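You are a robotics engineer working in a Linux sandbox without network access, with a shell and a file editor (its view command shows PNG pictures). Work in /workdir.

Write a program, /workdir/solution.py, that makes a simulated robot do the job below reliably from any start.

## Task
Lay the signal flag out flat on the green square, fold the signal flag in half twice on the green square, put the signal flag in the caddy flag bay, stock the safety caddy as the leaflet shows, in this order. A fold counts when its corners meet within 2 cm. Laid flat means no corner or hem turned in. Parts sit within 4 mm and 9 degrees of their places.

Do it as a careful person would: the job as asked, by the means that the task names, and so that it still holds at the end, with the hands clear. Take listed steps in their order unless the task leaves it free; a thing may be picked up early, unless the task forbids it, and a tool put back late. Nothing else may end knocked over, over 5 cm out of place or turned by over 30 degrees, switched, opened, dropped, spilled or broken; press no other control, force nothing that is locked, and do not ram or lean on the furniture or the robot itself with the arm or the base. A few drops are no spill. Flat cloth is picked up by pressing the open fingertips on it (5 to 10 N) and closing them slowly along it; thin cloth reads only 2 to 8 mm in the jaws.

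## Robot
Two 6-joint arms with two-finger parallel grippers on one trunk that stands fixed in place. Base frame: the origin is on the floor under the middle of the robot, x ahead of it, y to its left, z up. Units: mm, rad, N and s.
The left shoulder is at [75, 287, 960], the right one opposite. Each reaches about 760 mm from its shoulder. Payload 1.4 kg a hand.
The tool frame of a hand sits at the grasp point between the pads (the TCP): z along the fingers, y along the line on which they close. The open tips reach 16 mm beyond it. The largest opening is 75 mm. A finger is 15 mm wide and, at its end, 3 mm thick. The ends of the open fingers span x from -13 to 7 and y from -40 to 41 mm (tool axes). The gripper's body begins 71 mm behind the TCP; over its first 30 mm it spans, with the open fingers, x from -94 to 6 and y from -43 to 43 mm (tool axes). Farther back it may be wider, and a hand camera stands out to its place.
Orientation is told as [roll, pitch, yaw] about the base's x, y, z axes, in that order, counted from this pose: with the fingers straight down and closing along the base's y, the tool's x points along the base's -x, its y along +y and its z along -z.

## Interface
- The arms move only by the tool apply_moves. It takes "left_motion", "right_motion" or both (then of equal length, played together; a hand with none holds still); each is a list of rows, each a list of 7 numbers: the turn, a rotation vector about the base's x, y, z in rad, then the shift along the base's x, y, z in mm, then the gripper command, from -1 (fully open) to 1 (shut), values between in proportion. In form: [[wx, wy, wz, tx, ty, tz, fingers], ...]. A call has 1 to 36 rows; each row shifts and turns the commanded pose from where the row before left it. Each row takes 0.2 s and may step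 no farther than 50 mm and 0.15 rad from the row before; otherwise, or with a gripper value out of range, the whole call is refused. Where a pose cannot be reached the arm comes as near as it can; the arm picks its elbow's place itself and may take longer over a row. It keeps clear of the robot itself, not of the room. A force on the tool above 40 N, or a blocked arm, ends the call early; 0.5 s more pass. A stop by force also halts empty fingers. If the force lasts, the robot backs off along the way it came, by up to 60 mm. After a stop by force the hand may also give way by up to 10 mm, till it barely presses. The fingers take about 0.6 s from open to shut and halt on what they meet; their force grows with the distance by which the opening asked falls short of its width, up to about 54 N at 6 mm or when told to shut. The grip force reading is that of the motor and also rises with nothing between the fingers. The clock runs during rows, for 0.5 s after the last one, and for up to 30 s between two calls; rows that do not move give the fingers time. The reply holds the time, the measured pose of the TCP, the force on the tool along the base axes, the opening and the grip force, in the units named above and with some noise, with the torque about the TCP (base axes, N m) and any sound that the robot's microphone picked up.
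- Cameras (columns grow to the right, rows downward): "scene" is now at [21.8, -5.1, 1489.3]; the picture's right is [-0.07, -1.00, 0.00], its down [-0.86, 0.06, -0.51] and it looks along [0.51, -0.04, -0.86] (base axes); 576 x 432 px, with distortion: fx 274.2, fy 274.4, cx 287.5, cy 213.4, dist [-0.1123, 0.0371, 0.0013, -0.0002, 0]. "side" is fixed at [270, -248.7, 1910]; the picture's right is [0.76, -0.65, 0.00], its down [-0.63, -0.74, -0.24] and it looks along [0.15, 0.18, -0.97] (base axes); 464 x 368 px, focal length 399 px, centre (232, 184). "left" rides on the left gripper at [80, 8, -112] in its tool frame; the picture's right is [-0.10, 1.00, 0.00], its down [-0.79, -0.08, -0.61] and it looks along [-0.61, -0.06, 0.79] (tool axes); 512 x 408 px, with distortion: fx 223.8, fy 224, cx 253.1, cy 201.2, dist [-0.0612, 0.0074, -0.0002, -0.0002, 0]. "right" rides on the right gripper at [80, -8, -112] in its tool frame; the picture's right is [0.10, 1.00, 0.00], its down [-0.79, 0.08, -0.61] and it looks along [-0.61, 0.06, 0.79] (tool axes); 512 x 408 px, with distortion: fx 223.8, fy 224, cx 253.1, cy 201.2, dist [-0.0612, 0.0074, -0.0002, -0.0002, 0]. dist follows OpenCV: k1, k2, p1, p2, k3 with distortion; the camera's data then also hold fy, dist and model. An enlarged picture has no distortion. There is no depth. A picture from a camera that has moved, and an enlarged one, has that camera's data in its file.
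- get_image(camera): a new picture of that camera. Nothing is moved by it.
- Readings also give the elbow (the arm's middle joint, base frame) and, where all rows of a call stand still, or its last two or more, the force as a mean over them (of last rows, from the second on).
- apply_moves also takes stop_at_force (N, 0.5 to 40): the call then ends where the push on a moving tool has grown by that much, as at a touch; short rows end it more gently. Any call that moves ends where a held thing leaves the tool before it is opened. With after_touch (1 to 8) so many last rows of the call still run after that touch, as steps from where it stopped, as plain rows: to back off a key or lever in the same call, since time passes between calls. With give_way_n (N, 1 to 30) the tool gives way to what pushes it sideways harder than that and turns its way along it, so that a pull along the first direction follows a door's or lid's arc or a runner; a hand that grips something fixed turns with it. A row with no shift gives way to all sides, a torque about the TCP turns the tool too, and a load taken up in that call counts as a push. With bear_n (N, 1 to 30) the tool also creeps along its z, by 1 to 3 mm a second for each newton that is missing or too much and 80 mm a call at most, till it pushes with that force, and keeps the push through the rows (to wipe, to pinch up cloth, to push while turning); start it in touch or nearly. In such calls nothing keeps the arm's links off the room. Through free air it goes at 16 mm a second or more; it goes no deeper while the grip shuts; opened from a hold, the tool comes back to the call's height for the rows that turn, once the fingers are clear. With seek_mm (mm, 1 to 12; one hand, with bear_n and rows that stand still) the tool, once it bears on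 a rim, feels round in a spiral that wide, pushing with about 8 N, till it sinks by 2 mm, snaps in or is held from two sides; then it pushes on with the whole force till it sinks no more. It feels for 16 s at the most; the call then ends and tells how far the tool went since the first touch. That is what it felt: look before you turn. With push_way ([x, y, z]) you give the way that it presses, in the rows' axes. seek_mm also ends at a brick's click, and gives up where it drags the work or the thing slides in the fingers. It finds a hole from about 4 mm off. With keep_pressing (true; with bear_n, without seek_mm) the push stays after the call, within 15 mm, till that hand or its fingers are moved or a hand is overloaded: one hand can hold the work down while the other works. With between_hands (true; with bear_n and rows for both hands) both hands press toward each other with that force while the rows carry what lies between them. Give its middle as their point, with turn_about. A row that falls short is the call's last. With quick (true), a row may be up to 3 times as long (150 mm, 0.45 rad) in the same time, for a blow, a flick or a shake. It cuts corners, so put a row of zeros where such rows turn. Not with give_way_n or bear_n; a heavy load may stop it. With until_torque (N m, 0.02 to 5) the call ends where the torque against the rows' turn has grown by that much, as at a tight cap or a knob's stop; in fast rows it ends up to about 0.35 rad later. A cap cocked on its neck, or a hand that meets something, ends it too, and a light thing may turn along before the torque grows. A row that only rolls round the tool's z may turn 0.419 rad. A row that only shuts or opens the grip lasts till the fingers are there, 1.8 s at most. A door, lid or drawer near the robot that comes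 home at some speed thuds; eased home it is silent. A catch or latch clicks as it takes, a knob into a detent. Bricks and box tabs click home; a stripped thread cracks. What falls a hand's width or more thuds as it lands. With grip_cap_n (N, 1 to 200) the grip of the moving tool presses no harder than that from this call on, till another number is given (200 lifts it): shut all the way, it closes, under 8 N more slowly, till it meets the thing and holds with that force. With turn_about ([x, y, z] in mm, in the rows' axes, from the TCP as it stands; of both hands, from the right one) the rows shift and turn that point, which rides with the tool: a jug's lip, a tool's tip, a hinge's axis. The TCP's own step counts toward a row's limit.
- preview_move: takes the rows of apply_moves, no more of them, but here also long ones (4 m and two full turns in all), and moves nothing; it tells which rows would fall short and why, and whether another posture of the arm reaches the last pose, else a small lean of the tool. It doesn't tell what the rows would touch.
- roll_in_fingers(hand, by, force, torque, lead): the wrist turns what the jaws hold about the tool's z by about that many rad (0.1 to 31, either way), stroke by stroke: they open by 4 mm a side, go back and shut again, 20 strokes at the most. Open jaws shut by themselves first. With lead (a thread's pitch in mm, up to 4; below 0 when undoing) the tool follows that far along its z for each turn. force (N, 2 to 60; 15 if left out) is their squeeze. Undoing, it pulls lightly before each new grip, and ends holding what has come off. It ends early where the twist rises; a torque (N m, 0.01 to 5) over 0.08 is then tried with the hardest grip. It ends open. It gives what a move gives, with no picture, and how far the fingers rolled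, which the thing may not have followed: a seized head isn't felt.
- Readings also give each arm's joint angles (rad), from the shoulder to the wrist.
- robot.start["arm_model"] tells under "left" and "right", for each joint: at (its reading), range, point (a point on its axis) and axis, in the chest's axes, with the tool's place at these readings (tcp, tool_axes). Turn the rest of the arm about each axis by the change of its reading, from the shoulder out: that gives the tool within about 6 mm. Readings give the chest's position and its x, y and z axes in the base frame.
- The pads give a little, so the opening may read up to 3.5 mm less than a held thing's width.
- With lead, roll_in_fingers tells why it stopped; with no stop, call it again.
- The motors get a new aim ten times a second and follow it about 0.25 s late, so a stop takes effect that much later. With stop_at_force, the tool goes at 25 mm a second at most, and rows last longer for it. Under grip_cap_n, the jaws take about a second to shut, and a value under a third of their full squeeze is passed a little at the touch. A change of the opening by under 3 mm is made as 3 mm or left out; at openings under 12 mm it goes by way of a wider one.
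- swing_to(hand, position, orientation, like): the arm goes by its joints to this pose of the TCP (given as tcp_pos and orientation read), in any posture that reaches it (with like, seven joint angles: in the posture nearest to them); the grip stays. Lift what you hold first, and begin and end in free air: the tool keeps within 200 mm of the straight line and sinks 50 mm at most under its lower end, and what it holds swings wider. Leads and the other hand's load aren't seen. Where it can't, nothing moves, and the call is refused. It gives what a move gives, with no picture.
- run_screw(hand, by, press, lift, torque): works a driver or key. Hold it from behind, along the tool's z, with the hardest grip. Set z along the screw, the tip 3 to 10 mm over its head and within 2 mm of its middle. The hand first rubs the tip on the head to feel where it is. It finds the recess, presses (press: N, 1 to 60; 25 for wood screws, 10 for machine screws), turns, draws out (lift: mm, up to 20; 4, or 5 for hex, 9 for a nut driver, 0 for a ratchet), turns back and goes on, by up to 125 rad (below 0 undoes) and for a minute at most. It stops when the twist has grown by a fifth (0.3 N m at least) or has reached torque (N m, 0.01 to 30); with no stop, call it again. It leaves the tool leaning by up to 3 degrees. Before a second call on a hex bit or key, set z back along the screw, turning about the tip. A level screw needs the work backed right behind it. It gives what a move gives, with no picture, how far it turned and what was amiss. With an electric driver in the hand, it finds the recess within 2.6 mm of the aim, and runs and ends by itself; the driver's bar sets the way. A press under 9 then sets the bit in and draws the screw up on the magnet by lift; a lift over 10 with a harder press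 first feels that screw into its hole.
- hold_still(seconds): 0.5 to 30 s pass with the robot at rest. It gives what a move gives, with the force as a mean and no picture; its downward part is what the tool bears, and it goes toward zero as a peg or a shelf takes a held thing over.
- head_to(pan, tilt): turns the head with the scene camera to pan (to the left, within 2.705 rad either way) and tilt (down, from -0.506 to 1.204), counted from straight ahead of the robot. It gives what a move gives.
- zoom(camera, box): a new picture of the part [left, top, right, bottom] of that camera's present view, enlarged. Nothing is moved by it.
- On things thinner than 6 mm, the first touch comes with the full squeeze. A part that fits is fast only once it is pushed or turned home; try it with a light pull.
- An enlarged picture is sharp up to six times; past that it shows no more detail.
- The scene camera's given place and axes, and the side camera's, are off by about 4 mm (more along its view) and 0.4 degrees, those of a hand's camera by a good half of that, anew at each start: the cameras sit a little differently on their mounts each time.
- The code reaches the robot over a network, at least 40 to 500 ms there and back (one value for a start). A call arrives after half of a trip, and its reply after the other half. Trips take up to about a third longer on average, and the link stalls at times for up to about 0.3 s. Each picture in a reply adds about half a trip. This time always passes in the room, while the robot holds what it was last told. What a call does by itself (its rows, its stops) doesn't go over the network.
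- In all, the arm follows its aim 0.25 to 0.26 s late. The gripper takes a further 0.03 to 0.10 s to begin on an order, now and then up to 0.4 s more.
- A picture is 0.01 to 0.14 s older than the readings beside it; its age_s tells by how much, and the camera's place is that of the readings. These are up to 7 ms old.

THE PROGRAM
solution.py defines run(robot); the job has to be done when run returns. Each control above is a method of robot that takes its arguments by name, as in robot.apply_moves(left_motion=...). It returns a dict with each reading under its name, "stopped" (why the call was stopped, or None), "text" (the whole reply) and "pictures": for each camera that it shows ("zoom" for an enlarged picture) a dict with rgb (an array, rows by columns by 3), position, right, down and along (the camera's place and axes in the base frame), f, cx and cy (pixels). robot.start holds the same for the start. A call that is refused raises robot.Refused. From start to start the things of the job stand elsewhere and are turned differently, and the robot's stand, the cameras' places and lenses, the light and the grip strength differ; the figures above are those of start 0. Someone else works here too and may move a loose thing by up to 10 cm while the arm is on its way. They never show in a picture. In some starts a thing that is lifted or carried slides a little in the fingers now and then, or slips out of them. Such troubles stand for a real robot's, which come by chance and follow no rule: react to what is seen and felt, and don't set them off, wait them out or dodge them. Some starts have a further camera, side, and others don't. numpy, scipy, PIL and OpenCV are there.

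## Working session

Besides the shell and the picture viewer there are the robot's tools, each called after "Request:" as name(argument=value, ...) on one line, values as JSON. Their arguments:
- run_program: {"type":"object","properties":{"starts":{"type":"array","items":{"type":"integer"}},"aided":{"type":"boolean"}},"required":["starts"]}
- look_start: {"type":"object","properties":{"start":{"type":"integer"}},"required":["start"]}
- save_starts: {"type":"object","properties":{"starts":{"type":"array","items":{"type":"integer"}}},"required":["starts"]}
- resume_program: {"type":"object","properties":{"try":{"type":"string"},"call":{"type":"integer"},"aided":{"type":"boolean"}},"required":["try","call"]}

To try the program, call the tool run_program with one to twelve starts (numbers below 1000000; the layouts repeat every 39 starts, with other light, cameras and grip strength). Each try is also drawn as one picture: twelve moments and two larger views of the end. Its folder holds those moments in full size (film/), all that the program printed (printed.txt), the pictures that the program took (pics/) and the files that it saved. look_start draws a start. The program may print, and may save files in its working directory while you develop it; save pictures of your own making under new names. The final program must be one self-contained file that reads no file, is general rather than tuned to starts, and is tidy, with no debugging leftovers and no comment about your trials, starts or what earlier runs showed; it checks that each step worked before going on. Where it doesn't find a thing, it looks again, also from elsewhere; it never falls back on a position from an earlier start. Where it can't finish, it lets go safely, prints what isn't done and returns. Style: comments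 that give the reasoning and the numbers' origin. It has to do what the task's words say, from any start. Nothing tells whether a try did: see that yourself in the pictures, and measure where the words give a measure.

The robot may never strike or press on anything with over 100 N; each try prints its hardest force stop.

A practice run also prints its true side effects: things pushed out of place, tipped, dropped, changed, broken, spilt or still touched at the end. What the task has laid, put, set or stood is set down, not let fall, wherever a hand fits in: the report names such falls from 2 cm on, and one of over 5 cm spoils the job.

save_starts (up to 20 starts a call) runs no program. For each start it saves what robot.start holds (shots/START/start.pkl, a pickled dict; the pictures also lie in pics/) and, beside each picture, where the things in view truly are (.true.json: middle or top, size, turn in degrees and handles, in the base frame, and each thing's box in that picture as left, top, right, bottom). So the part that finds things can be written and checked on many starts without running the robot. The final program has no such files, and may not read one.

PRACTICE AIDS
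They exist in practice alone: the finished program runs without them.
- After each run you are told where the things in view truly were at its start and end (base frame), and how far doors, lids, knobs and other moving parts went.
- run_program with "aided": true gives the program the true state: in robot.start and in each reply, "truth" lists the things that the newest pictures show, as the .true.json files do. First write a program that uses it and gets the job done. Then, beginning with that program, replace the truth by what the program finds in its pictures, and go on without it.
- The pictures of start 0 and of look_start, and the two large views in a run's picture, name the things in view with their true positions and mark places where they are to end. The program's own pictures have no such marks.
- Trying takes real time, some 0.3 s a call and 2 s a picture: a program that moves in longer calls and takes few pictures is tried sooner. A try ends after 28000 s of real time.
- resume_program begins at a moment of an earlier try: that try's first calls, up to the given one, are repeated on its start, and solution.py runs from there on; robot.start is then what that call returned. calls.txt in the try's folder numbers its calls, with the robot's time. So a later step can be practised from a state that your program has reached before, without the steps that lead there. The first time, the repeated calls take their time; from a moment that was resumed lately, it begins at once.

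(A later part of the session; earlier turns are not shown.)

```bash
cd /workdir && cat src/30_bench.py src/80_run.py dev/devhead.py dev/e135.py tools/b.sh
```

```text
# ---------------------------------------------------------------------------
# The bench as the cameras show it
# ---------------------------------------------------------------------------
# What the gripper hides from its own camera at any opening, as (right, down) over depth.
GRIPPER_IN_VIEW = np.array([[-0.36, -0.2], [0.36, -0.2], [0.95, 0.35], [0.95, 1.2], [-0.95, 1.2], [-0.95, 0.35]])


class Bench:
    """Knows where the green square and the caddy are, and takes calibrated pictures."""

    def __init__(self, robot):
        self.robot = robot
        self.left, self.right = Arm(robot, "left"), Arm(robot, "right")
        self.head_error = np.zeros(6)
        self.square = self.caddy = self.head = self.gaze = None

    def park(self, arm):
        """Lift a hand and take it to the side, out of the head camera's view of the bench."""
        spot = np.array([110.0, 620.0 if arm is self.left else -620.0, TABLE + 240])
        if length(arm.aimed[0] - spot) > 10:
            arm.travel(spot, tool_axes(arm.azimuth(spot), 0.25), clear=110 if arm is self.left else 190)

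    def mounted(self, view):
        """A head picture, its pose corrected for how the camera sits on its mount."""
        return view.nudged(np.r_[view.R @ self.head_error[:3], view.R @ self.head_error[3:]])

    def face(self, pan, tilt=1.0):
        if self.gaze != (pan, tilt):
            self.gaze = pan, tilt
            self.robot.head_to(pan=pan, tilt=tilt)
            self.left.rest()        # a picture may be 0.14 s older than the pose told with it

    def overview(self):
        self.head = self.mounted(View(self.robot.get_image(camera="scene")["pictures"]["scene"]))
        return self.head

    def enlarge(self, camera, wide, points):
        """An enlarged picture of the part of a camera's wide view that holds the points."""
        uv = wide.project(np.reshape(points, (-1, 3)))
        half = np.minimum(np.maximum(np.ptp(uv, axis=0) / 2 + 4, 24), wide.size / 2)
        middle = np.clip((uv.min(0) + uv.max(0)) / 2, half, wide.size - half)
        box = [int(v) for v in (*(middle - half), *(middle + half))]
        return View(self.robot.zoom(camera=camera, box=box)["pictures"]["zoom"])

    def close_up(self, points):
        """An enlarged picture of these points from the head, its pose corrected."""
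        return self.mounted(self.enlarge("scene", self.head, points))

    @staticmethod
    def spot_square(view):
        plan = Plan(view, (100, -800), (900, 800), 0, 5.0)
        green, wood = plan.mask(GREEN), plan.mask(WOOD)
        pose, score = plan.best_match(
            [(green, lambda own: 2.0 * within(own, SQUARE) - within(own, SQUARE, 40)),
             (wood, lambda own: -1.0 * within(own, SQUARE))], np.radians(np.arange(-88, 92, 2)), 330)
        # The flag hides up to three quarters of it.
        return pose if score > 0.12 * np.prod(SQUARE) else None

    @staticmethod
    def spot_caddy(view):
        plan = Plan(view, (100, -800), (900, 800), FOAM, 5.0)

        def rim(own):
            return within(own, CADDY, 2) & ~within(own, FOAM_SIZE, 0, FOAM_MIDDLE)

        pose, score = plan.best_match(
            [(plan.mask(ORANGE), lambda own: 1.0 * rim(own)),
             (plan.mask(DARK), lambda own: 1.0 * within(own, FOAM_SIZE, 0, FOAM_MIDDLE)),
             (plan.mask(WOOD, GREEN), lambda own: -1.0 * within(own, CADDY))],
            np.radians(np.arange(-180, 180, 3)), 210)
        return pose if score > 0.3 * np.prod(CADDY) else None

    def survey(self):
        """Find square and caddy. Their known sizes on the level bench also show how the head
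        camera sits on its mount (off by about 4 mm and 0.4 degrees)."""
        for pan, tilt in ((-0.12, 1.0), (0.25, 0.95), (-0.45, 0.95), (0.0, 0.75)):
            self.face(pan, tilt)
            wide = self.overview()
            square, caddy = self.spot_square(wide), self.spot_caddy(wide)
            if square is None or caddy is None:
                continue
            of_square = self.close_up(at_height(placed(square, box_corners(SQUARE, 25)), 0))
            of_caddy = self.close_up(at_height(placed(caddy, box_corners(CADDY, 30)), 20))

            def scene(x):
                return [(of_square.nudged(x), square_outline(x[6:9])),
                        (of_caddy.nudged(x), caddy_outline(x[9:], wide.p))]

            fit = Fit(scene, np.r_[np.zeros(6), square, caddy],
                      np.r_[[0.007] * 3, [4.0] * 3, [30, 30, 0.1] * 2], reaches=(20, 14, 9, 5, 3, 2))
            if fit.agreeing > 300:
                self.head_error = np.r_[fit.x[:3] @ wide.R, fit.x[3:6] @ wide.R]
                self.square, self.caddy = fit.x[6:9], fit.x[9:]
                return
        raise Failed("the green square and the caddy were not found")

    def find_caddy(self):
        """Look anew where the caddy stands: it slides easily, and someone may move it."""
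        for pan, tilt in ((-0.45, 1.0), (-0.12, 0.9), (-0.75, 0.9)):
            self.face(pan, tilt)
            wide = self.overview()
            caddy = self.spot_caddy(wide)
            if caddy is None:
                continue
            view = self.close_up(at_height(placed(caddy, box_corners(CADDY, 30)), 20))
            fit = Fit(lambda x: [(view, caddy_outline(x, wide.p))], caddy, [30, 30, 0.1], reaches=(20, 14, 9, 5, 3, 2))
            LOG("caddy", fit.agreeing, (fit.x - self.caddy) * (1, 1, 57.3))
            if fit.agreeing > 70:
                self.caddy = fit.x
                return
        raise Failed("the caddy was not found")

    def hand_view(self, arm, points=None):
        """A picture from a hand, enlarged if points are given, posed by the calibration.
        Also gives the hand's reading at that moment."""
        if points is None:
            view = View(self.robot.get_image(camera=arm.side)["pictures"][arm.side])
        else:
            wide = arm.lens.at(*arm.camera_pose(*arm.pose))
            view = self.enlarge(arm.side, wide, points)
        read = arm.hand_pose(view)
        return view.at(*arm.camera_pose(*arm.calibration.true(*read))), read

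    def rough_turn(self, view):
        """Before any calibration a hand is off by up to 7 degrees. Try turns of its camera
        until the colours on and round square and caddy fall into place."""
        grid = np.stack(np.meshgrid(np.arange(-240, 241, 12.0), np.arange(-240, 241, 12.0)), -1).reshape(-1, 2)
        patches = [(self.caddy, within(grid, BAY, -4, BAY_MIDDLE), FOAM, ORANGE),
                   (self.caddy, within(grid, (110, 215), 0, (95, 0)), FOAM, DARK),
                   (self.caddy, within(grid, (20, 234), 0, (180, 0)), RIM, WOOD),
                   (self.square, within(grid, SQUARE, -4) & ~within(grid, SQUARE, -30), 0, GREEN),
                   (self.square, within(grid, SQUARE, 30) & ~within(grid, SQUARE, 4), 0, WOOD)]
        points = np.vstack([at_height(placed(pose, grid[part]), height) for pose, part, height, _ in patches])
        wanted = np.concatenate([np.full(part.sum(), colour) for _, part, _, colour in patches])

        def score(twist):
            seen = sample(view.classes, view.nudged(np.r_[twist, 0, 0, 0]).project(points), smooth=False)
            return (seen == wanted).sum() - 3 * ((seen != wanted) & np.isin(seen, (WOOD, ORANGE, GREEN))).sum()

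        best = np.zeros(3)
        for spacing in np.radians([2.0, 0.7]):
            ticks = spacing * np.arange(-4, 5)
            best = max(best + np.stack(np.meshgrid(ticks, ticks, ticks), -1).reshape(-1, 3), key=score)
        return best

    def sight(self, arm):
        """Measure a hand's true pose against square and caddy and teach its calibration."""
        view, read = self.hand_view(arm)
        view.hide(GRIPPER_IN_VIEW * view.f + view.centre)
        of_caddy = caddy_outline(self.caddy, view.p)
        outline, tcp = square_outline(self.square) + of_caddy, arm.hand_pose(view)[0]
        # The fit runs in units of twice the calibration's own doubt.
        scale = 2 * np.linalg.cholesky(arm.calibration.doubt(*read))

        def posed(x):
            twist, shift = np.split(scale @ x, 2)
            return view.at(tcp + turn(twist) @ (view.p - tcp) + shift, turn(twist) @ view.R)

        unsure = length(scale[:3]) > 0.04
        starts = [np.zeros(6)]
        if unsure:
            twist = self.rough_turn(view)
            starts.append(np.linalg.solve(scale, np.r_[twist, np.cross(twist, tcp - view.p)]))
        fit = max((Fit(lambda x: [(posed(x), outline)], np.zeros(6), np.ones(6), first=first,
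                       reaches=(14, 10, 7, 5, 3, 2) if unsure else (8, 5, 3, 2)) for first in starts),
                  key=lambda fit: fit.agreeing)
        # A false match leaves most of the caddy's edges that are in view unmet.
        in_view = (sample(view.classes, posed(fit.x).project(of_caddy.points), smooth=False) > 0).sum()
        good = fit.agreeing > max(40, 0.75 * fit.found.sum(), 0.5 * in_view) and length(fit.x) < 3
        LOG("sight", arm.side, tcp, "%d/%d/%d:%.1f%s" % (fit.agreeing, fit.found.sum(), in_view, length(fit.x), "u" * unsure), np.degrees((scale @ fit.x)[:3]), (scale @ fit.x)[3:])
        if good:
            back = np.linalg.inv(scale)
            arm.calibration.learn(read, arm.hand_pose(posed(fit.x)), back.T @ fit.information @ back)
        return good

    def least_tilt(self, arm, p, spin=0.0, slack=0.12):
        """The most upright tool axes with which an arm reaches a point."""
        for tilt in np.radians(np.arange(0, 61, 5)):
            R = tool_axes(arm.azimuth(p), tilt, spin)
            if arm.slack(p, R) > slack:
                break
        return R

    def calibrate(self, arm, stations):
        """Sight the bench from stations (xy, height, spin) until the arm knows its errors."""
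        for xy, height, spin in stations:
            p = at_height(xy, height)
            arm.travel(p, self.least_tilt(arm, p, spin), opening=FULL_GAP, clear=110)
            arm.rest()
            self.sight(arm)
        if len(arm.calibration.sightings) < 3:
            raise Failed(f"the {arm.side} hand's camera could not make out the bench")



# ---------------------------------------------------------------------------
# The job
# ---------------------------------------------------------------------------
def get_ready(bench):
    """Find square and caddy, and let each hand learn its errors where it is going to work."""
    bench.park(bench.left)
    bench.park(bench.right)
    bench.survey()
    # x and y from the middle of the square or the caddy, height, spin
    for arm, frame, stations in (
            (bench.left, bench.square, [(30, -220, 200, 0), (-40, -330, 150, 0), (60, -150, 130, -0.3),
                                        (-60, -100, 230, 0), (-110, -200, 150, 0.6), (-110, 130, 160, -0.7),
                                        (-100, 0, 220, 0), (-60, 300, 170, -1.2), (0, 250, 150, 0.9)]),
            (bench.right, bench.caddy, [(-60, -60, 260, 0), (40, -100, 220, 0.6), (-100, 0, 170, -0.6), (60, 30, 170, 0),
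                                        (-60, 200, 170, 0), (-120, 120, 150, 0.5), (20, 0, 130, 0)])):
        bench.calibrate(arm, [(placed(frame, (x, y)), height, spin) for x, y, height, spin in stations])
        bench.park(arm)
import pickle, time, os
np.set_printoptions(precision=2,suppress=True,linewidth=190)
T0=time.time()
_log=open('log.txt','w')
class Counted:
    def __init__(s,robot,n=0): s.r=robot; s.n=n; s.start=robot.start; s.Refused=robot.Refused; s.last=None; s.truth={}; s.trace=open('trace.txt','w'); global ROBOT; ROBOT=s
    def __getattr__(s,k):
        f=getattr(s.r,k)
        def call(**a):
            if s.n>V.get('limit',9999): raise SystemExit
            s.n+=1; r=f(**a); s.last=r
            for t in r.get('truth',[]) or []: s.truth[t['name']]=t
            if 'clock' in r:
                for h in ('left','right'):
                    if h+'_motion' in a or a.get('hand')==h: print(s.n,r['clock'],h,len(a.get(h+'_motion',[])),{x:y for x,y in a.items() if 'motion' not in x},r[h+'_tcp_pos'],r[h+'_orientation'],r[h+'_wrist_force'],r[h+'_ft_torque'],r[h+'_finger_gap'],r[h+'_grip_force'],r['stopped'],[l for l in r['text'].split('\n') if 'sound' in l or 'hear' in l or 'short' in l],file=s.trace,flush=True)
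            return r
        return call
ROBOT=None
def LOG(*a): print('%4.0f #%d'%(time.time()-T0,ROBOT.n if ROBOT else 0),*[round(float(x),2) if isinstance(x,(float,np.floating)) else x for x in a],file=_log,flush=True)
def _flat(o):
    if isinstance(o,(list,tuple)): return type(o)(_flat(x) for x in o)
    if isinstance(o,dict): return {k:_flat(v) for k,v in o.items()}
    if isinstance(o,Counted): return {'__robot__':1}
    if type(o).__name__ in globals() and hasattr(o,'__dict__'): return {'__cls__':type(o).__name__,'d':_flat(vars(o))}
    return o
def _unflat(o):
    if isinstance(o,(list,tuple)): return type(o)(_unflat(x) for x in o)
    if isinstance(o,dict):
        if '__robot__' in o: return ROBOT
        if '__cls__' in o:
            x=object.__new__(globals()[o['__cls__']]); vars(x).update(_unflat(o['d'])); return x
        return {k:_unflat(v) for k,v in o.items()}
    return o
def mark(b,tag=''):
    pickle.dump(_flat(b),open('state_%d.pkl'%ROBOT.n,'wb')); LOG('MARK',tag)
def restore(robot,run,n):
    Counted(robot,n); return _unflat(pickle.load(open('/workdir/runs/%s/state_%d.pkl'%(run,n),'rb')))
def snap(b,pts,tag):
    v=b.close_up(pts); cv2.imwrite('s%03d_%s.png'%(ROBOT.n,tag),v.rgb[:,:,::-1]); t=ROBOT.truth.get('signal flag')
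    if t: LOG('snap',tag,str(t['own_corners']).replace('.0','').replace(' ',''),t['top_z'],t['lies_open'])
    return v
def snap_sq(b,tag): return snap(b,np.vstack([at_height(placed(b.square,box_corners(SQUARE,40)),h) for h in (0,120)]),tag)
def snap_at(b,p,tag,r=70): return snap(b,np.array(p)+r*np.array([[1,1,0],[-1,-1,0],[1,-1,0],[-1,1,0]]),tag)
def snap_hand(b,arm,tag):
    v=b.enlarge(arm.side,arm.lens.at(*arm.camera_pose(*arm.pose)),arm.pose[0]+np.array([[-45,-75,-10],[-45,75,-10],[30,0,20]])@(arm.pose[1]@FINGERS_DOWN).T); cv2.imwrite('s%03d_%s.png'%(ROBOT.n,tag),v.rgb[:,:,::-1])
def snap_side(b,p,tag,r=120):
    v=b.enlarge('side',View(ROBOT.r.get_image(camera='side')['pictures']['side']),np.array(p)+r*np.array([[1,1,0],[-1,-1,0],[1,-1,0],[-1,1,0]])); ROBOT.n+=1; cv2.imwrite('s%03d_%s.png'%(ROBOT.n,tag),v.rgb[:,:,::-1])
def world(b,p):
    "true base-frame point -> the program's frame"
    t=ROBOT.truth['green square']['top']
    return placed(b.square,np.array(p,float)[...,:2]-t[:2])
def start_up(robot):
    b=Bench(Counted(robot)); L,R=b.left,b.right
    b.park(L); b.park(R); b.survey()
    G=lambda x,y:placed(b.square,(x,y))
    b.calibrate(L,[(G(-60,-100),230,0),(G(30,-220),200,0),(G(-150,-200),150,.6),(G(-150,130),160,-.7),(G(60,-150),130,-.3),(G(-40,-330),150,0),(G(-100,0),220,0)])
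    b.park(L); C=lambda x,y:placed(b.caddy,(x,y))
    b.calibrate(R,[(C(-60,-60),260,0),(C(40,-100),220,.6),(C(-100,0),160,-.6),(C(60,30),170,0),(C(-60,200),170,0),(C(-140,120),150,.5),(C(20,0),130,0)])
    b.park(R)
    return b
import json,glob
def start_number(robot):
    t={x['name']:x for x in robot.start.get('truth',[])}
    if 'signal flag' not in t: return 0
    c=np.array(t['signal flag']['own_corners'])
    def d(s):
        j=json.load(open('/workdir/shots/%d/pics/000_scene.true.json'%s)); j=j if isinstance(j,list) else j['things']
        return length(np.array([x for x in j if x['name']=='signal flag'][0]['own_corners'])-c)
    return min(range(39),key=d)
V={}
def _keep(view,tag):
    cv2.imwrite('s%03d_%s.png'%(ROBOT.n,tag),view.rgb[:,:,::-1]); d={k:x for k,x in vars(view).items() if k not in ('rgb','classes','smooth')}
    pickle.dump((d,dict(ROBOT.truth)),open('s%03d_%s.pkl'%(ROBOT.n,tag),'wb'))
def _tc(b):
    t=ROBOT.truth.get('signal flag')
    if not t or 'green square' not in ROBOT.truth: return None,None
    c=np.array(t['own_corners'],float); c[:,:2]=world(b,c); return c,t
def _gaps(c): return {n:int(round(length(c[i]-c[j]))) for n,i,j in (('AD',0,3),('BC',1,2),('AB',0,1),('DC',3,2),('AC',0,2),('BD',1,3))}
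def _show(c,t): return ' '.join('%d,%d,%d'%(*p[:2],p[2]-740) for p in np.round(c))+' top %d open %.2f'%(t['top_z']-740,t['lies_open'])
def DEV_spread(b,view,f):
    _keep(view,'spread'); c,t=_tc(b); e=''
    if t:
        u=unit(c[3,:2]-c[0,:2]); e=(f.pose-np.r_[(c[0,:2]+c[3,:2])/2+HOIST*np.array([u[1],-u[0]]),heading(u)])*[1,1,57.3]; e='err %s | %s'%(np.round(e,1),_show(c,t))
    LOG('SPREAD',np.round(f.pose*[1,1,57.3]),'reach',[int(f.reach(x)) for x in (-130,-50,20,90,130)],'flat' if f.flat else '',e)
def DEV_folded(b,view,f):
    _keep(view,'folded'); c,t=_tc(b)
    LOG('FOLDED',*((np.round(f.pose*[1,1,57.3]),np.round(f.size)) if f.seen else ()),*((_show(c,t),_gaps(c)) if t else ()))
def DEV_truth(b,tag):
    if not ROBOT.truth: return
    v=b.close_up(at_height(placed(b.square,[[-260,-230],[-260,420],[260,420],[260,-230]]),0)); _keep(v,tag.split()[0]); c,t=_tc(b)
    u=unit(c[3,:2]-c[0,:2]); w=np.array([u[1],-u[0]]); LOG('  ',tag,_show(c,t),'Bw %d Cw %d'%((c[1,:2]-c[0,:2])@w,(c[2,:2]-c[0,:2])@w))
def DEV_mark(o,tag): mark(o.bench,tag)
def DEV_strokes(f,k): return V['strokes'](f,k)
def DEV_drop_opening(): return V['drop']
def DEV_bias(): return V['bias']
def DEV_bite(): return V['bite']
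def start_up(robot):
    b=Bench(Counted(robot)); L,R=b.left,b.right
    b.park(L); b.park(R); b.survey()
    G=lambda x,y:placed(b.square,(x,y))
    b.calibrate(L,[(G(30,-220),200,0),(G(-40,-330),150,0),(G(60,-150),130,-.3),(G(-60,-100),230,0),(G(-110,-200),150,.6),(G(-110,130),160,-.7),(G(-100,0),220,0),(G(-60,300),170,-1.2),(G(0,250),150,.9)])
    b.park(L); C=lambda x,y:placed(b.caddy,(x,y))
    b.calibrate(R,[(C(-60,-60),260,0),(C(40,-100),220,.6),(C(-100,0),170,-.6),(C(60,30),170,0),(C(-60,200),170,0),(C(-120,120),150,.5),(C(20,0),130,0)])
    b.park(R)
    return b
def cloth_all(b,stage=0):
    w=FlagWork(b)
    try:
        if stage<1: flag=w.lay_flat(); mark(b,'flat')
        if stage<2: w.fold_lengthwise(flag if stage<1 else w.look()); strip=w.look_folded(); mark(b,'one')
        if stage<3: w.fold_across(strip if stage<2 else w.look_folded()); packet=w.look_folded(); mark(b,'two')
        if V.get('depth'): w.square_up(packet); packet=w.look_folded(); mark(b,'squared')
        w.stow(packet if stage<3 else w.look_folded()); b.park(b.right); b.overview(); v=b.close_up(at_height(placed(b.caddy,box_corners(CADDY,20)),20)); _keep(v,'bay'); c,t=_tc(b); LOG('BAY',_show(c,t),_gaps(c)); mark(b,'stowed')
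    except Failed as e: LOG('FAILED',e)
def auto_restore(robot,run,tag):
    "which of a batch's tries is this a resumption of?"
    r=robot.hold_still(seconds=.5); best=None
    for d in glob.glob('/workdir/runs/%s_start*'%run):
        for l in open(d+'/log.txt'):
            if 'MARK '+tag in l:
                n=int(l.split()[1][1:]); Counted(robot,n+1); b=_unflat(pickle.load(open(d+'/state_%d.pkl'%n,'rb')))
                e=length(b.left.read[0]-r['left_tcp_pos'])+length(b.right.read[0]-r['right_tcp_pos'])
                if best is None or e<best[0]: best=e,d,n
    e,d,n=best; b=restore(robot,os.path.basename(d),n); ROBOT.n+=1; s=int(d.split('start')[-1]); LOG('restored',d,n,e,time.strftime('%H:%M:%S'))
    return b,s
def right_only(robot):
    b=Bench(Counted(robot)); L,R=b.left,b.right
    b.park(L); b.park(R); b.survey(); C=lambda x,y:placed(b.caddy,(x,y))
    b.calibrate(R,[(C(60,-30),190,0),(C(40,-100),220,.6),(C(60,30),170,-.6),(C(-60,200),170,0),(C(-120,120),150,.5),(C(60,0),130,0)])
    return b
def DEV_keep(view,tag,extra=None):
    tag=tag.replace(' ','_'); _keep(view,tag)
    if extra is not None: pickle.dump(extra,open('x%03d_%s.pkl'%(ROBOT.n,tag),'wb'))
def _foot(b,name):
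    t=ROBOT.truth.get(name)
    return None if not t else np.r_[world(b,t['centre']),t['foot_top_z'][0]]
def DEV_error(b,name,foot,axis):
    if name not in ROBOT.truth: return ''
    t=ROBOT.truth[name]; m=foot+axis*SHAPES[name].height/2; return 'err %s tilt %d'%(np.round(m-np.r_[world(b,t['centre']),t['centre'][2]],1),t['tilt'])
def DEV_over(b,name):
    if name not in ROBOT.truth: return ''
    t,c=ROBOT.truth[name],ROBOT.truth['safety caddy']; h=placed(np.r_[c['centre'][:2],math.radians(c['yaw']+90)],HOLES[name][:2])
    return 'true %s z %d tilt %d'%(np.round(t['centre'][:2]-h,1),t['foot_top_z'][0]-774,t['tilt'])
def stock_all(b):
    s=Stock(b)
    try:
        for name in SHAPES: s.stock(name); mark(s,name)
    except Failed as e: LOG('FAILED',e)
    return s
def DEV_drop(s,name,a,way):
    "practice only: let the part fall somewhere on its way"
    share=V.get('drops',{}).pop(name,None)
    if share is None: return False
    k=max(1,int(share*16)); s.arm.go(*a,step=15); rows=[]; at=s.arm.aimed
    for pose in way[1:]:
        rows+=[s.arm.calibration.reading(*r[s.arm]) for r in divide({s.arm:at},{s.arm:pose},22)]; at=pose
    k=int(share*len(rows)); rows=rows[:k+3]; s.arm.play(rows,[0]*k+[60]*(len(rows)-k)); s.arm.fingers(0); LOG('DROPPED',name,share); return True
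def DEV_error(b,name,foot,axis):
    if name not in ROBOT.truth: return ''
    t=ROBOT.truth[name]; m=foot+axis*SHAPES[name].height/2; return 'err %s tilt %d yaw %d/%d'%(np.round(m-np.r_[world(b,t['centre']),t['centre'][2]],1),t['tilt'],t['yaw'],np.degrees(heading(axis)))

def DEV_note(g,*a): g.note=a
def DEV_hand(b,arm,tag):
    if not ROBOT.truth: return
    v,_=b.hand_view(arm,arm.tip+np.array([[90,-30,0],[-90,-30,0],[90,90,-50],[-90,90,-50]])); _keep(v,'h'+tag); c,t=_tc(b); LOG('  ',tag,_show(c,t),'tip',arm.tip-[0,0,740])
def DEV_bay(b,v):
    _keep(v,'bay'); c,t=_tc(b)
    if t: LOG('BAY',_show(c,t),_gaps(c))
_carry=carry
def carry(ways,step=8.0):
    if len(ways)==2 and V.get('slip'):
        side,k,z=V.pop('slip'); arm=[a for a in ways if a.side==side][0]
        if k==0: _carry({a:[(at_height(w[0][0],z),w[0][1])] for a,w in ways.items()})
        else: _carry({a:w[:k] for a,w in ways.items()}); ways={a:w[k-1:] for a,w in ways.items()}
        arm.fingers(14,rows=1,rest=2); arm.fingers(0,rows=1,rest=1); LOG('SLIPPED',side,k)
    return _carry(ways,step)
def run(robot):
    n=start_number(robot)
    try:
        b=Bench(Counted(robot)); get_ready(b); LOG('start',n); mark(b,'ready')
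        V.update(inset=[34,44][n//2%2],bite=30,ahead=14,lean=[34,48][n%2],limit=640,slip={23:('left',0,45),28:('right',0,70),30:('left',3,0)}.get(n))
        slip=V['slip']; LOG(V); w=FlagWork(b)
        try:
            w.put_away(w.fold_again(w.fold_once())); mark(b,'stowed')
        except Failed as e: LOG('FAILED',e)
        if slip or time.time()-T0>1850: return
        s=Stock(b); b.park(b.left)
        try:
            for name in SHAPES: s.stock(name); mark(s,name)
        except Failed as e: LOG('FAILED',e)
        b.park(b.right); b.overview()
    except SystemExit: LOG('LIMIT')
#!/bin/bash
# build a development solution: modules + the given experiment
cd /workdir; cat src/[0-8]*.py dev/devhead.py "$@" > solution.py; python3 -m py_compile solution.py
```

```bash
cd /workdir && cat src/50_cloth.py
```

```text
# ---------------------------------------------------------------------------
# Handling the flag
# ---------------------------------------------------------------------------
NEAREST_TIP = 260.0      # nearer than this, a spun hand's camera meets the robot's own deck
HOLDS_CLOTH = 0.7        # empty jaws read 0.0; two layers about 1.8
STILL = np.zeros(3)


def pressing(force):
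    return {"bear_n": force, "push_way": [0, 0, -1]}


def lower(hands, opening, heights):
    """Bring fingertips over their spots, {arm: (xy, axes)}, and down by stages. Each stage
    steers out what the joints' friction left of the one before."""
    for arm, (xy, R) in hands.items():
        arm.travel(tcp_for(at_height(xy, 60), R), R, opening)
    follow({arm: [(tcp_for(at_height(xy, heights[0] + 10), R), R)] for arm, (xy, R) in hands.items()},
           step=25, rest=2)
    for height in heights:
        ease({arm: at_height(xy, height) - arm.tip for arm, (xy, _) in hands.items()}, 3)


def press(hands, opening, force):
    lower(hands, opening, (10, -2))
    ease(dict.fromkeys(hands, STILL), 3, **pressing(force))
    LOG("down", *[x for a, (xy, R) in hands.items() for x in (a.tip - at_height(xy, 0), a.force)])


def unload(arms):
    """Rise off the bench. Pressing has moved the command, so it is taken up anew in free air."""
    ease(dict.fromkeys(arms, 22 * UP), 5)
    for arm in arms:
        arm.resume_from_reading()


def pinch(hands, opening, force):
    """Gather the cloth between pressing fingertips into a ridge, grip it and lift it a little.
    The ridge stands up in the last 19 mm; shutting these at once keeps it from slipping out."""
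    for harder in (0, 2, 4):
        press(hands, opening, force + harder)
        ease(dict.fromkeys(hands, STILL), round((opening - 19) / 4), opening=19, rest=2,
             **pressing(force + harder))
        ease(dict.fromkeys(hands, STILL), 1, opening=0, rest=0)
        unload(hands)
        LOG("pinched", *[a.gap for a in hands])
        hands = {arm: spot for arm, spot in hands.items() if arm.gap < HOLDS_CLOTH}
        if not hands:
            return
    raise Failed("the flag could not be pinched up")


def carry(ways, step=8.0):
    """Take held cloth along {arm: [(fingertip place, axes), ...]} and check that it came along."""
    follow({arm: [arm.leaned(tcp_for(tip, R), R, slack=0.08) for tip, R in way] for arm, way in ways.items()},
           step=step)
    LOG("carried", *[x for a in ways for x in (a.tip, a.gap)])
    return all(arm.gap >= HOLDS_CLOTH for arm in ways)


def upright_pose(arm, xy, R):
    """The TCP's pose with the fingertips on the bench, leaning no more than a firm arm needs."""
    return arm.leaned(tcp_for(at_height(xy, 0), R), R, slack=0.14)


def glide(ways, force):
    """Slide pressing fingertips along {arm: [(xy, axes), ...]}, a place a row."""
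    plans = {}
    for arm, way in ways.items():
        z = (arm.aimed[0] + arm.aimed[1] @ TIP_IN_TOOL)[2]
        poses = [arm.calibration.reading(*arm.leaned(tcp_for(np.r_[xy, z], R), R, slack=0.14)) for xy, R in way]
        plans[arm] = poses, [arm.opening] * len(poses)
    why = play(plans, **pressing(force))
    LOG("glided", *[x for arm, way in ways.items() for x in (arm.tip - at_height(way[-1][0], 0), arm.force)])
    return why


class Tow:
    """The flag dragged from one pose to another, on an arc, by one pressing fingertip.

    The bench's friction acts as at a radius r round the middle of the cloth's weight. On an arc of
    radius R it has no moment about a point r * r / R outside the middle, so the cloth does not
    twist under a fingertip there. A lead along the way keeps it trailing straight."""

    def __init__(self, flag, start, goal):
        self.flag, self.start, self.angle = flag, start, wrap(goal[2] - start[2])
        self.chord = placed(goal, flag.middle) - placed(start, flag.middle)
        way = heading(self.chord) - self.angle / 2 - start[2]
        offset = flag.radius ** 2 * 2 * math.sin(self.angle / 2) / max(length(self.chord), 1.0)
        # Cloth buckles when over about 100 mm of it are pushed ahead of the fingertip.
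        lead = 50.0 if flag.shortfall > 45 else np.clip(min(np.array(FLAG) / 2 / (np.abs(toward(way)) + 1e-9)) - 105, 50, 70)
        self.contact = flag.middle + lead * toward(way) - offset * toward(way + math.pi / 2)
        self.run = 8 * length(self.tip(0.125) - self.tip(0))

    def pose(self, share):
        yaw, turns = self.start[2] + share * self.angle, self.angle / (2 * math.pi)
        run = share * length(self.chord) * np.sinc(share * turns) / np.sinc(turns)
        middle = (placed(self.start, self.flag.middle)
                  + run * toward(heading(self.chord) + (share - 1) * self.angle / 2))
        return np.r_[middle - placed(np.array([0, 0, yaw]), self.flag.middle), yaw]

    def tip(self, share):
        return placed(self.pose(share), self.contact)


class Hold:
    """Pressing fingertips on points of the flag, {arm: own xy}, that slide it about."""

    FORCE = 4.0
    YAWS = {"left": -0.35, "right": 0.45}     # the hands' cameras then stand away from each other

    def __init__(self, pose, contacts, opening=0):
        self.pose, self.contacts = pose, {arm: np.array(own, float) for arm, own in contacts.items()}
        self.yaws = {arm: self.YAWS[arm.side] - pose[2] for arm in contacts}
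        self.trim = 0.0
        press({arm: (xy, upright_pose(arm, xy, R)[1]) for arm, (xy, R) in self.hands(pose).items()}, opening, self.FORCE)
        self.offset = self.excess()

    def line(self):
        """Unit vectors, in the flag's axes, that point away from the other fingertip."""
        middle = np.mean(list(self.contacts.values()), axis=0)
        return {arm: unit(own - middle) for arm, own in self.contacts.items()}

    def excess(self):
        """How much farther apart the fingertips are than their points of the flag."""
        return sum((local(self.pose, arm.tip) - self.contacts[arm]) @ out for arm, out in self.line().items())

    def hands(self, pose):
        return {arm: (placed(pose, self.contacts[arm] + out * self.trim / 2), tool_axes(pose[2] + self.yaws[arm]))
                for arm, out in self.line().items()}

    def reaches(self, pose):
        """Whether the hands get there without leaning by over 42 degrees."""
        poses = {arm: upright_pose(arm, *spot) for arm, spot in self.hands(pose).items()}
        return all(-R[2, 2] > math.cos(math.radians(42)) and arm.slack(p, R) >= 0.14 for arm, (p, R) in poses.items())

    def slide(self, goal, wider=0.0):
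        """Take the flag to a pose while the fingertips draw apart by some mm. The joints' friction
        would let their distance stray by up to 10 mm, so it is steered every 12 rows."""
        start, before, after = self.pose, self.hands(self.pose), self.hands(goal)
        goal = np.r_[goal[:2], start[2] + wrap(goal[2] - start[2])]
        count = max(math.ceil(max(length(after[arm][0] - before[arm][0]) for arm in before) / 3.5),
                    math.ceil(abs(wider) / 2.5), 3)
        for part in np.array_split(np.arange(1, count + 1), math.ceil(count / 12)):
            correction, rows = -0.8 * (self.excess() - self.offset), []
            for k in part:
                for arm, out in self.line().items():
                    self.contacts[arm] += out * wider / 2 / count
                self.trim += correction / len(part)
                self.pose = start + (goal - start) * k / count
                rows.append(self.hands(self.pose))
            glide({arm: [row[arm] for row in rows] for arm in self.contacts}, self.FORCE)
            LOG("spacing", self.excess() - self.offset, self.trim)

    def wait(self, rows):
        ease(dict.fromkeys(self.contacts, STILL), rows, **pressing(self.FORCE))

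    def release(self):
        unload(list(self.contacts))


class FlagWork:
    """Flattens, folds and stows the flag. The left hand works alone unless said otherwise."""

    def __init__(self, bench):
        self.bench, self.left, self.right = bench, bench.left, bench.right

    def on_square(self, x, y, yaw=0.0):
        return np.r_[placed(self.bench.square, (x, y)), self.bench.square[2] + yaw]

    def views(self):
        """Wide pictures of the flag's side of the bench, each from another turn of the head."""
        self.bench.park(self.left)
        self.bench.park(self.right)
        for pan, tilt in ((0.25, 1.0), (-0.1, 1.0), (0.6, 0.9)):
            self.bench.face(pan, tilt)
            yield self.bench.overview()

    def look(self):
        for wide in self.views():
            rough = spot_flag(wide, self.on_square(-260, -340)[:2], self.on_square(480, 620)[:2])
            if rough is not None:
                view = self.bench.close_up(at_height(placed(rough, box_corners(FLAG, 30)), 0))
                flag = Spread(view, rough)
                DEV_spread(self.bench, view, flag)
                if flag.seen:
                    return flag
        raise Failed("the flag was not found")

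    def look_folded(self):
        corners = placed(self.bench.square, box_corners(SQUARE, 8))
        for _ in self.views():
            view = self.bench.close_up(at_height(corners, 0))
            folded = Folded(view, corners.min(0), corners.max(0))
            DEV_folded(self.bench, view, folded)
            if folded.seen:
                return folded
        raise Failed("the folded flag was not found")

    # ----- towing -----------------------------------------------------------
    def trespass(self, tow):
        """By how many mm in all a tow breaks its bounds: the fingertip on the cloth, clear of the
        flap's roll and in easy reach; the cloth on the bench, clear of caddy and leaflet."""
        flag, (x, y) = tow.flag, tow.contact
        excess = [abs(x) - 125, y - HOIST + 30, HOIST - y - flag.reach(np.clip(x, -130, 130)) + 45]
        hull = box_corners(FLAG)
        hull[2:, 1] = HOIST - flag.reach(-130), HOIST - flag.reach(130)
        for share in (0.25, 0.5, 0.75):
            x, y = local(self.bench.square, placed(tow.pose(share), hull)).T
            excess += [BENCH_FRONT - 70 - x.min(), x.max() - 340, -222 - y.min(), y.max() - BENCH_LEFT]
        for share in (0, 0.5, 1):
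            tip = tow.tip(share)
            excess += [NEAREST_TIP - tip[0], length(tip - ARM_BASE["left"][:2]) - 570]
        return np.maximum(excess, 0).sum()

    def next_tow(self, flag, goals):
        """The shortest tow to one of the goals, or else the first of two by way of another pose."""
        def cost(*tows):
            return sum(100 + tow.run + 20 * self.trespass(tow) for tow in tows)

        direct = min((Tow(flag, flag.pose, goal) for goal in goals), key=cost)
        if self.trespass(direct) == 0:
            return direct
        goal, ticks = direct.pose(1), np.r_[-180:181:45.0, -20, 20]
        stops = [np.r_[(flag.pose[:2] + goal[:2]) / 2 + (x, y), flag.pose[2] + share * direct.angle]
                 for x in ticks for y in ticks for share in (0, 0.5, 1)]
        plans = [(direct,)] + [(Tow(flag, flag.pose, stop), Tow(flag, stop, goal)) for stop in stops]
        return min(plans, key=lambda tows: cost(*tows))[0]

    def tow(self, tow):
        arm = self.left
        shares = np.linspace(0, 1, math.ceil(max(tow.run / 3.5, abs(tow.angle) / 0.05)) + 1)
        tips = [tow.tip(share) for share in shares]
        yaw = np.mean([arm.azimuth(tip) for tip in tips]) - tow.angle / 2
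        axes = [tool_axes(yaw + share * tow.angle) for share in shares]
        LOG("tow", tow.contact, tips[0], tips[-1], tow.pose(1) * [1, 1, 57.3], self.trespass(tow))
        press({arm: (tips[0], upright_pose(arm, tips[0], axes[0])[1])}, 0, 3)
        glide({arm: list(zip(tips, axes))[1:]}, 3)
        unload([arm])

    def bring(self, flag, goals, within_mm, within_degrees):
        """Tow the flag until it lies at one of the goals."""
        for _ in range(6):
            if any(length(goal[:2] - flag.pose[:2]) < within_mm
                   and abs(wrap(goal[2] - flag.pose[2])) < math.radians(within_degrees) for goal in goals):
                return flag
            self.tow(self.next_tow(flag, goals))
            flag = self.look()
        raise Failed("the flag could not be drawn into place")

    # ----- laying it flat ---------------------------------------------------
    def drop_flap(self, flag, push_to):
        """Push the flag over the bench's front edge until the flap falls open, and draw it back."""
        corner, yaw = flag.flap_corner, math.radians(-104)

        def at_edge(inside):
            """The pose with the flap's corner so far inside the edge."""
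            return self.on_square(BENCH_FRONT + inside - placed(np.array([0, 0, yaw]), corner)[0], -33, yaw)

        flag = self.bring(flag, [at_edge(148)], 25, 8)
        DEV_mark(self, "edge")
        hold = Hold(flag.pose, {self.left: (0, corner[1] - 38)})
        hold.slide(at_edge(110))
        hold.release()
        flag = self.look()
        y = min(corner[1] + 75, HOIST - 30)
        hold = Hold(flag.pose, {self.left: (-120, y), self.right: (120, y)})
        hold.slide(at_edge(66), wider=-8)
        hold.slide(at_edge(push_to))
        hold.wait(6)
        DEV_truth(self.bench, "hung")
        side = local(self.bench.square, hold.pose)[1]
        hold.slide(self.on_square(-170, side, -math.pi / 2))
        goals = [self.on_square(x, side, -math.pi / 2) for x in range(0, -170, -10)]
        hold.slide(next(filter(hold.reaches, goals), goals[-1]))
        DEV_truth(self.bench, "back")
        hold.release()

    def nudge(self, start, end):
        """Slide a pressing fingertip from one spot to another."""
        arm = self.left
        R = tool_axes(arm.azimuth((start + end) / 2))
        press({arm: (start, upright_pose(arm, start, R)[1])}, 0, 3)
        glide({arm: [(xy, R) for xy in np.linspace(start, end, math.ceil(length(end - start) / 3.5) + 1)[1:]]}, 3)
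        unload([arm])

    def lay_flat(self):
        flag = self.look()
        for push_to in (38, 15, 0):
            if flag.shortfall > 45:
                self.drop_flap(flag, push_to)
                flag = self.look()
                DEV_mark(self, "dropped")
        if flag.shortfall > 45:
            raise Failed("the flag would not lie flat")
        # Within the square, it goes toward where both hands reach it best.
        return self.bring(flag, [self.on_square(np.clip(430 - self.bench.square[0], -8, 10), 8)], 11, 3)

    # ----- folding ----------------------------------------------------------
    def fold_lengthwise(self, flag):
        """Both hands pinch the long middle line at its ends and lift it, so that the halves hang
        side by side. Drawn toward the robot as they sink, these lie down one on the other.
        Tells whether both grips held."""
        yaw, fly = flag.pose[2], HOIST - flag.reach(0) + 18
        # The second fold moves the upper fly corner outward by about 15 mm. Pinching the fly a
        # little beyond its middle leaves that corner short by half as much beforehand.
        spots = {self.left: placed(flag.pose, (np.mean(flag.sides(HOIST - BAND - 12)), HOIST - 18)),
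                 self.right: placed(flag.pose, (np.mean(flag.sides(fly)) + V['fly'], fly))}
        hands = {arm: (xy, arm.level_axes([xy], yaw)) for arm, xy in spots.items()}
        LOG("spots", *spots.values())
        pinch(hands, 44, 7)
        DEV_truth(self.bench, "pinched")
        # The crease ends as near as the deck and the square allow. The hems touch down on the
        # shallow part of the way, which turns them outward and not under.
        end = max(325, self.bench.square[0] - 160) - min(xy[0] for xy in spots.values())
        far = end + 235
        # Forward, height, and how far the fingers lean (share of 32 degrees) to lay the crease over.
        way = np.array([(0, 80, 0), (0.4 * far, 145, 0.3), (far, 152, 0.7), (far - 20, 135, 0.8),
                        (end + 90, 88, 1), (end + 40, 50, 1), (end, 10, 1)])
        axis = np.r_[toward(yaw - math.pi / 2), 0] * math.radians(32)
        ways = {arm: [(at_height(xy + forward * toward(yaw), height), turn(lean * axis) @ R)
                      for forward, height, lean in way] for arm, (xy, R) in hands.items()}
        held = carry({arm: way[:3] for arm, way in ways.items()})
        DEV_truth(self.bench, "up")
        if held:
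            held = carry({arm: way[3:] for arm, way in ways.items()})
            DEV_truth(self.bench, "laid")
        if not held:
            carry({arm: [(at_height(arm.tip, 12), arm.aimed[1])] for arm in hands})
            DEV_truth(self.bench, "lowered")
        ease(dict.fromkeys(hands, 5 * UP), 4, opening=22 if held else 50)
        ease(dict.fromkeys(hands, np.r_[-20 * held * toward(yaw), 60]), 6)
        return held

    def spread_out(self):
        """Draw the long edges apart again after the flag has sunk together along its middle."""
        for side in (-1, 1):
            heap = self.look_folded()
            ends = dict(zip((self.right, self.left), heap.span(1, 0, width=100) + (45, -45)))
            spans = {arm: heap.span(0, y) for arm, y in ends.items()}
            hold = {arm: (spans[arm][max(side, 0)] - side * 22, y) for arm, y in ends.items()}
            run = FLAG[0] + 20 - min(np.ptp(span) for span in spans.values())
            if side < 0:
                run = min(run, min(placed(heap.pose, own)[0] for own in hold.values()) - NEAREST_TIP)
            LOG("spread_out", side, spans.values(), run)
            if run > 30:
                hold = Hold(heap.pose, hold)
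                goals = [np.r_[placed(heap.pose, (side * far, 0)), heap.pose[2]] for far in np.arange(run, 0, -10)]
                hold.slide(next(filter(hold.reaches, goals), goals[-1]))
                hold.release()

    def fold_across(self, strip):
        """The strip is lifted by its middle and laid down doubled, as in the first fold.
        Tells whether the grip held."""
        arm, (hoist, fly) = self.left, strip.corners()
        # The fold runs square to the line between the corners that are to meet. The hoist half
        # goes round the outside of it, which takes 12 mm more cloth.
        line = np.r_[(hoist + fly) / 2, heading(hoist - fly) - math.pi / 2 + V['skew']]
        spot = local(strip.pose, placed(line, (-70, 0)))
        near, far = strip.span(0, spot[1], width=60) - local(strip.pose, line[:2])[0]
        start, middle = placed(line, [(near + 15, V['bias']), ((near + far) / 2 + V['far'], V['bias'])])
        R = tool_axes(line[2])
        LOG("spots", start, middle, hoist, fly)
        # Only beside the crease does a pinch raise both layers. The ridge runs right across and
        # stays standing, so it can be taken again in its middle, from where the strip hangs square.
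        pinch({arm: (start, R)}, 72, 6)
        carry({arm: [(at_height(start, 32), R)]})
        ease({arm: STILL}, 6, opening=72)
        DEV_truth(self.bench, "ridge")
        arm.go(tcp_for(at_height(middle, 32), R), R, step=8)
        arm.shift(at_height(middle, 8) - arm.tip, step=6, rest=1)
        ease({arm: at_height(middle, -2) - arm.tip}, 3)
        ease({arm: STILL}, 3, **pressing(5))
        LOG("redown", arm.tip - at_height(middle, 0))
        ease({arm: STILL}, 10, opening=19, rest=1, **pressing(5))
        ease({arm: STILL}, 1, opening=0, rest=0)
        unload([arm])
        # A long shallow drag draws the under half out straight. It ends where the right hand
        # can reach the fold, with room for a finger between fold and caddy.
        x, square = max(-95, 300 - self.bench.square[0]), tool_axes(self.bench.square[2])
        way = [(at_height(self.on_square(x, y), height), square) for y, height in (
            (100, 190), (200, 190), (160, 160), (100, 140), (20, 115), (-60, 80), (-110, 50), (-140, 20))]
        held = carry({arm: [(at_height(middle, 180), R)]}, step=10)
        DEV_truth(self.bench, "hang")
        held = held and carry({arm: way[:2]}, step=20) and carry({arm: way[2:]}, step=10)
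        ease({arm: STILL}, 4, opening=30)
        ease({arm: np.array([0, -10, 70])}, 6)
        return held

    def square_up(self, packet):
        """Push in the layer that sticks out at the far edge, beside the loose corners."""
        corner = local(packet.pose, packet.corners()[0])
        self.nudge(*placed(packet.pose, [corner + (14, -V['side']), corner + (-V['depth'], -V['side'])]))

    def stow(self, packet):
        """The right hand takes all four layers at the last fold: one finger pins them while the
        other sweeps the fold up against it. The packet then trails over the wall into the bay."""
        arm, bench, opening = self.right, self.bench, 56
        bench.find_caddy()
        x, left = packet.span(0, 0, width=100).mean(), toward(packet.pose[2] + math.pi / 2)
        pin = placed(packet.pose, (x, packet.span(1, x)[0] + 32))
        spot = pin - left * (opening / 2 + 1.5)
        R = arm.level_axes([spot, pin], heading(left))
        lower({arm: (spot, R)}, opening, (25, 12, 0))
        ease({arm: STILL}, 3, **pressing(6))
        ease({arm: np.r_[left * (opening - 19) / 2, 0]}, 10, opening=19, rest=2, **pressing(6))
        ease({arm: np.r_[left * 7, 0]}, 1, opening=0, rest=0)
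        unload([arm])
        # Along the bay's middle line, from its left wall: y and height.
        way = [(at_height(placed(bench.caddy, (BAY_MIDDLE[0], y)), height), tool_axes(bench.caddy[2]))
               for y, height in ((150, 58), (112, 62), (40, 55), (-30, 40), (-76, 20))]
        if carry({arm: [(at_height(pin - 10 * left, 45), R)]}):
            carry({arm: way})
        ease({arm: STILL}, 4, opening=22)
        ease({arm: 70 * UP}, 7)

    def in_bay(self):
        """Whether the bay shows cloth, and none is left beside the caddy or over its wall."""
        bench = self.bench
        bench.park(self.right)
        bench.find_caddy()
        corners = placed(bench.caddy, box_corners((BAY[0] + 60, 400)) + (BAY_MIDDLE[0], 80))
        view = bench.close_up(at_height(corners, 20))
        DEV_bay(bench, view)
        plan = Plan(view, corners.min(0), corners.max(0), RIM, 2.0)
        cloth, own = ndimage.binary_opening(plan.mask(RED, YELLOW), iterations=2), local(bench.caddy, plan.xy)
        inside, outside = (4 * (cloth & where).sum() for where in (within(own, BAY, 0, BAY_MIDDLE), own[..., 1] > CADDY[1] / 2 + 4))
        LOG("bay", inside, outside)
        return inside > 8000 and outside < 600

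    # ----- the steps, each checked and tried again --------------------------
    def fold_once(self):
        for _ in range(3):
            flag = self.lay_flat()
            DEV_mark(self, "flat")
            held = self.fold_lengthwise(flag)
            strip = self.look_folded()
            DEV_mark(self, "one")
            if held:
                return strip
            self.spread_out()
            DEV_mark(self, "respread")
        raise Failed("the flag kept slipping from the fingers")

    def fold_again(self, strip):
        for _ in range(3):
            self.fold_across(strip)
            strip = self.look_folded()
            DEV_mark(self, "two")
            if strip.size[1] < FLAG[1] - 50:
                break
        return strip

    def put_away(self, packet):
        for _ in range(3):
            self.stow(packet)
            if self.in_bay():
                return
            packet = self.look_folded()
        raise Failed("the flag would not go into the bay")
```

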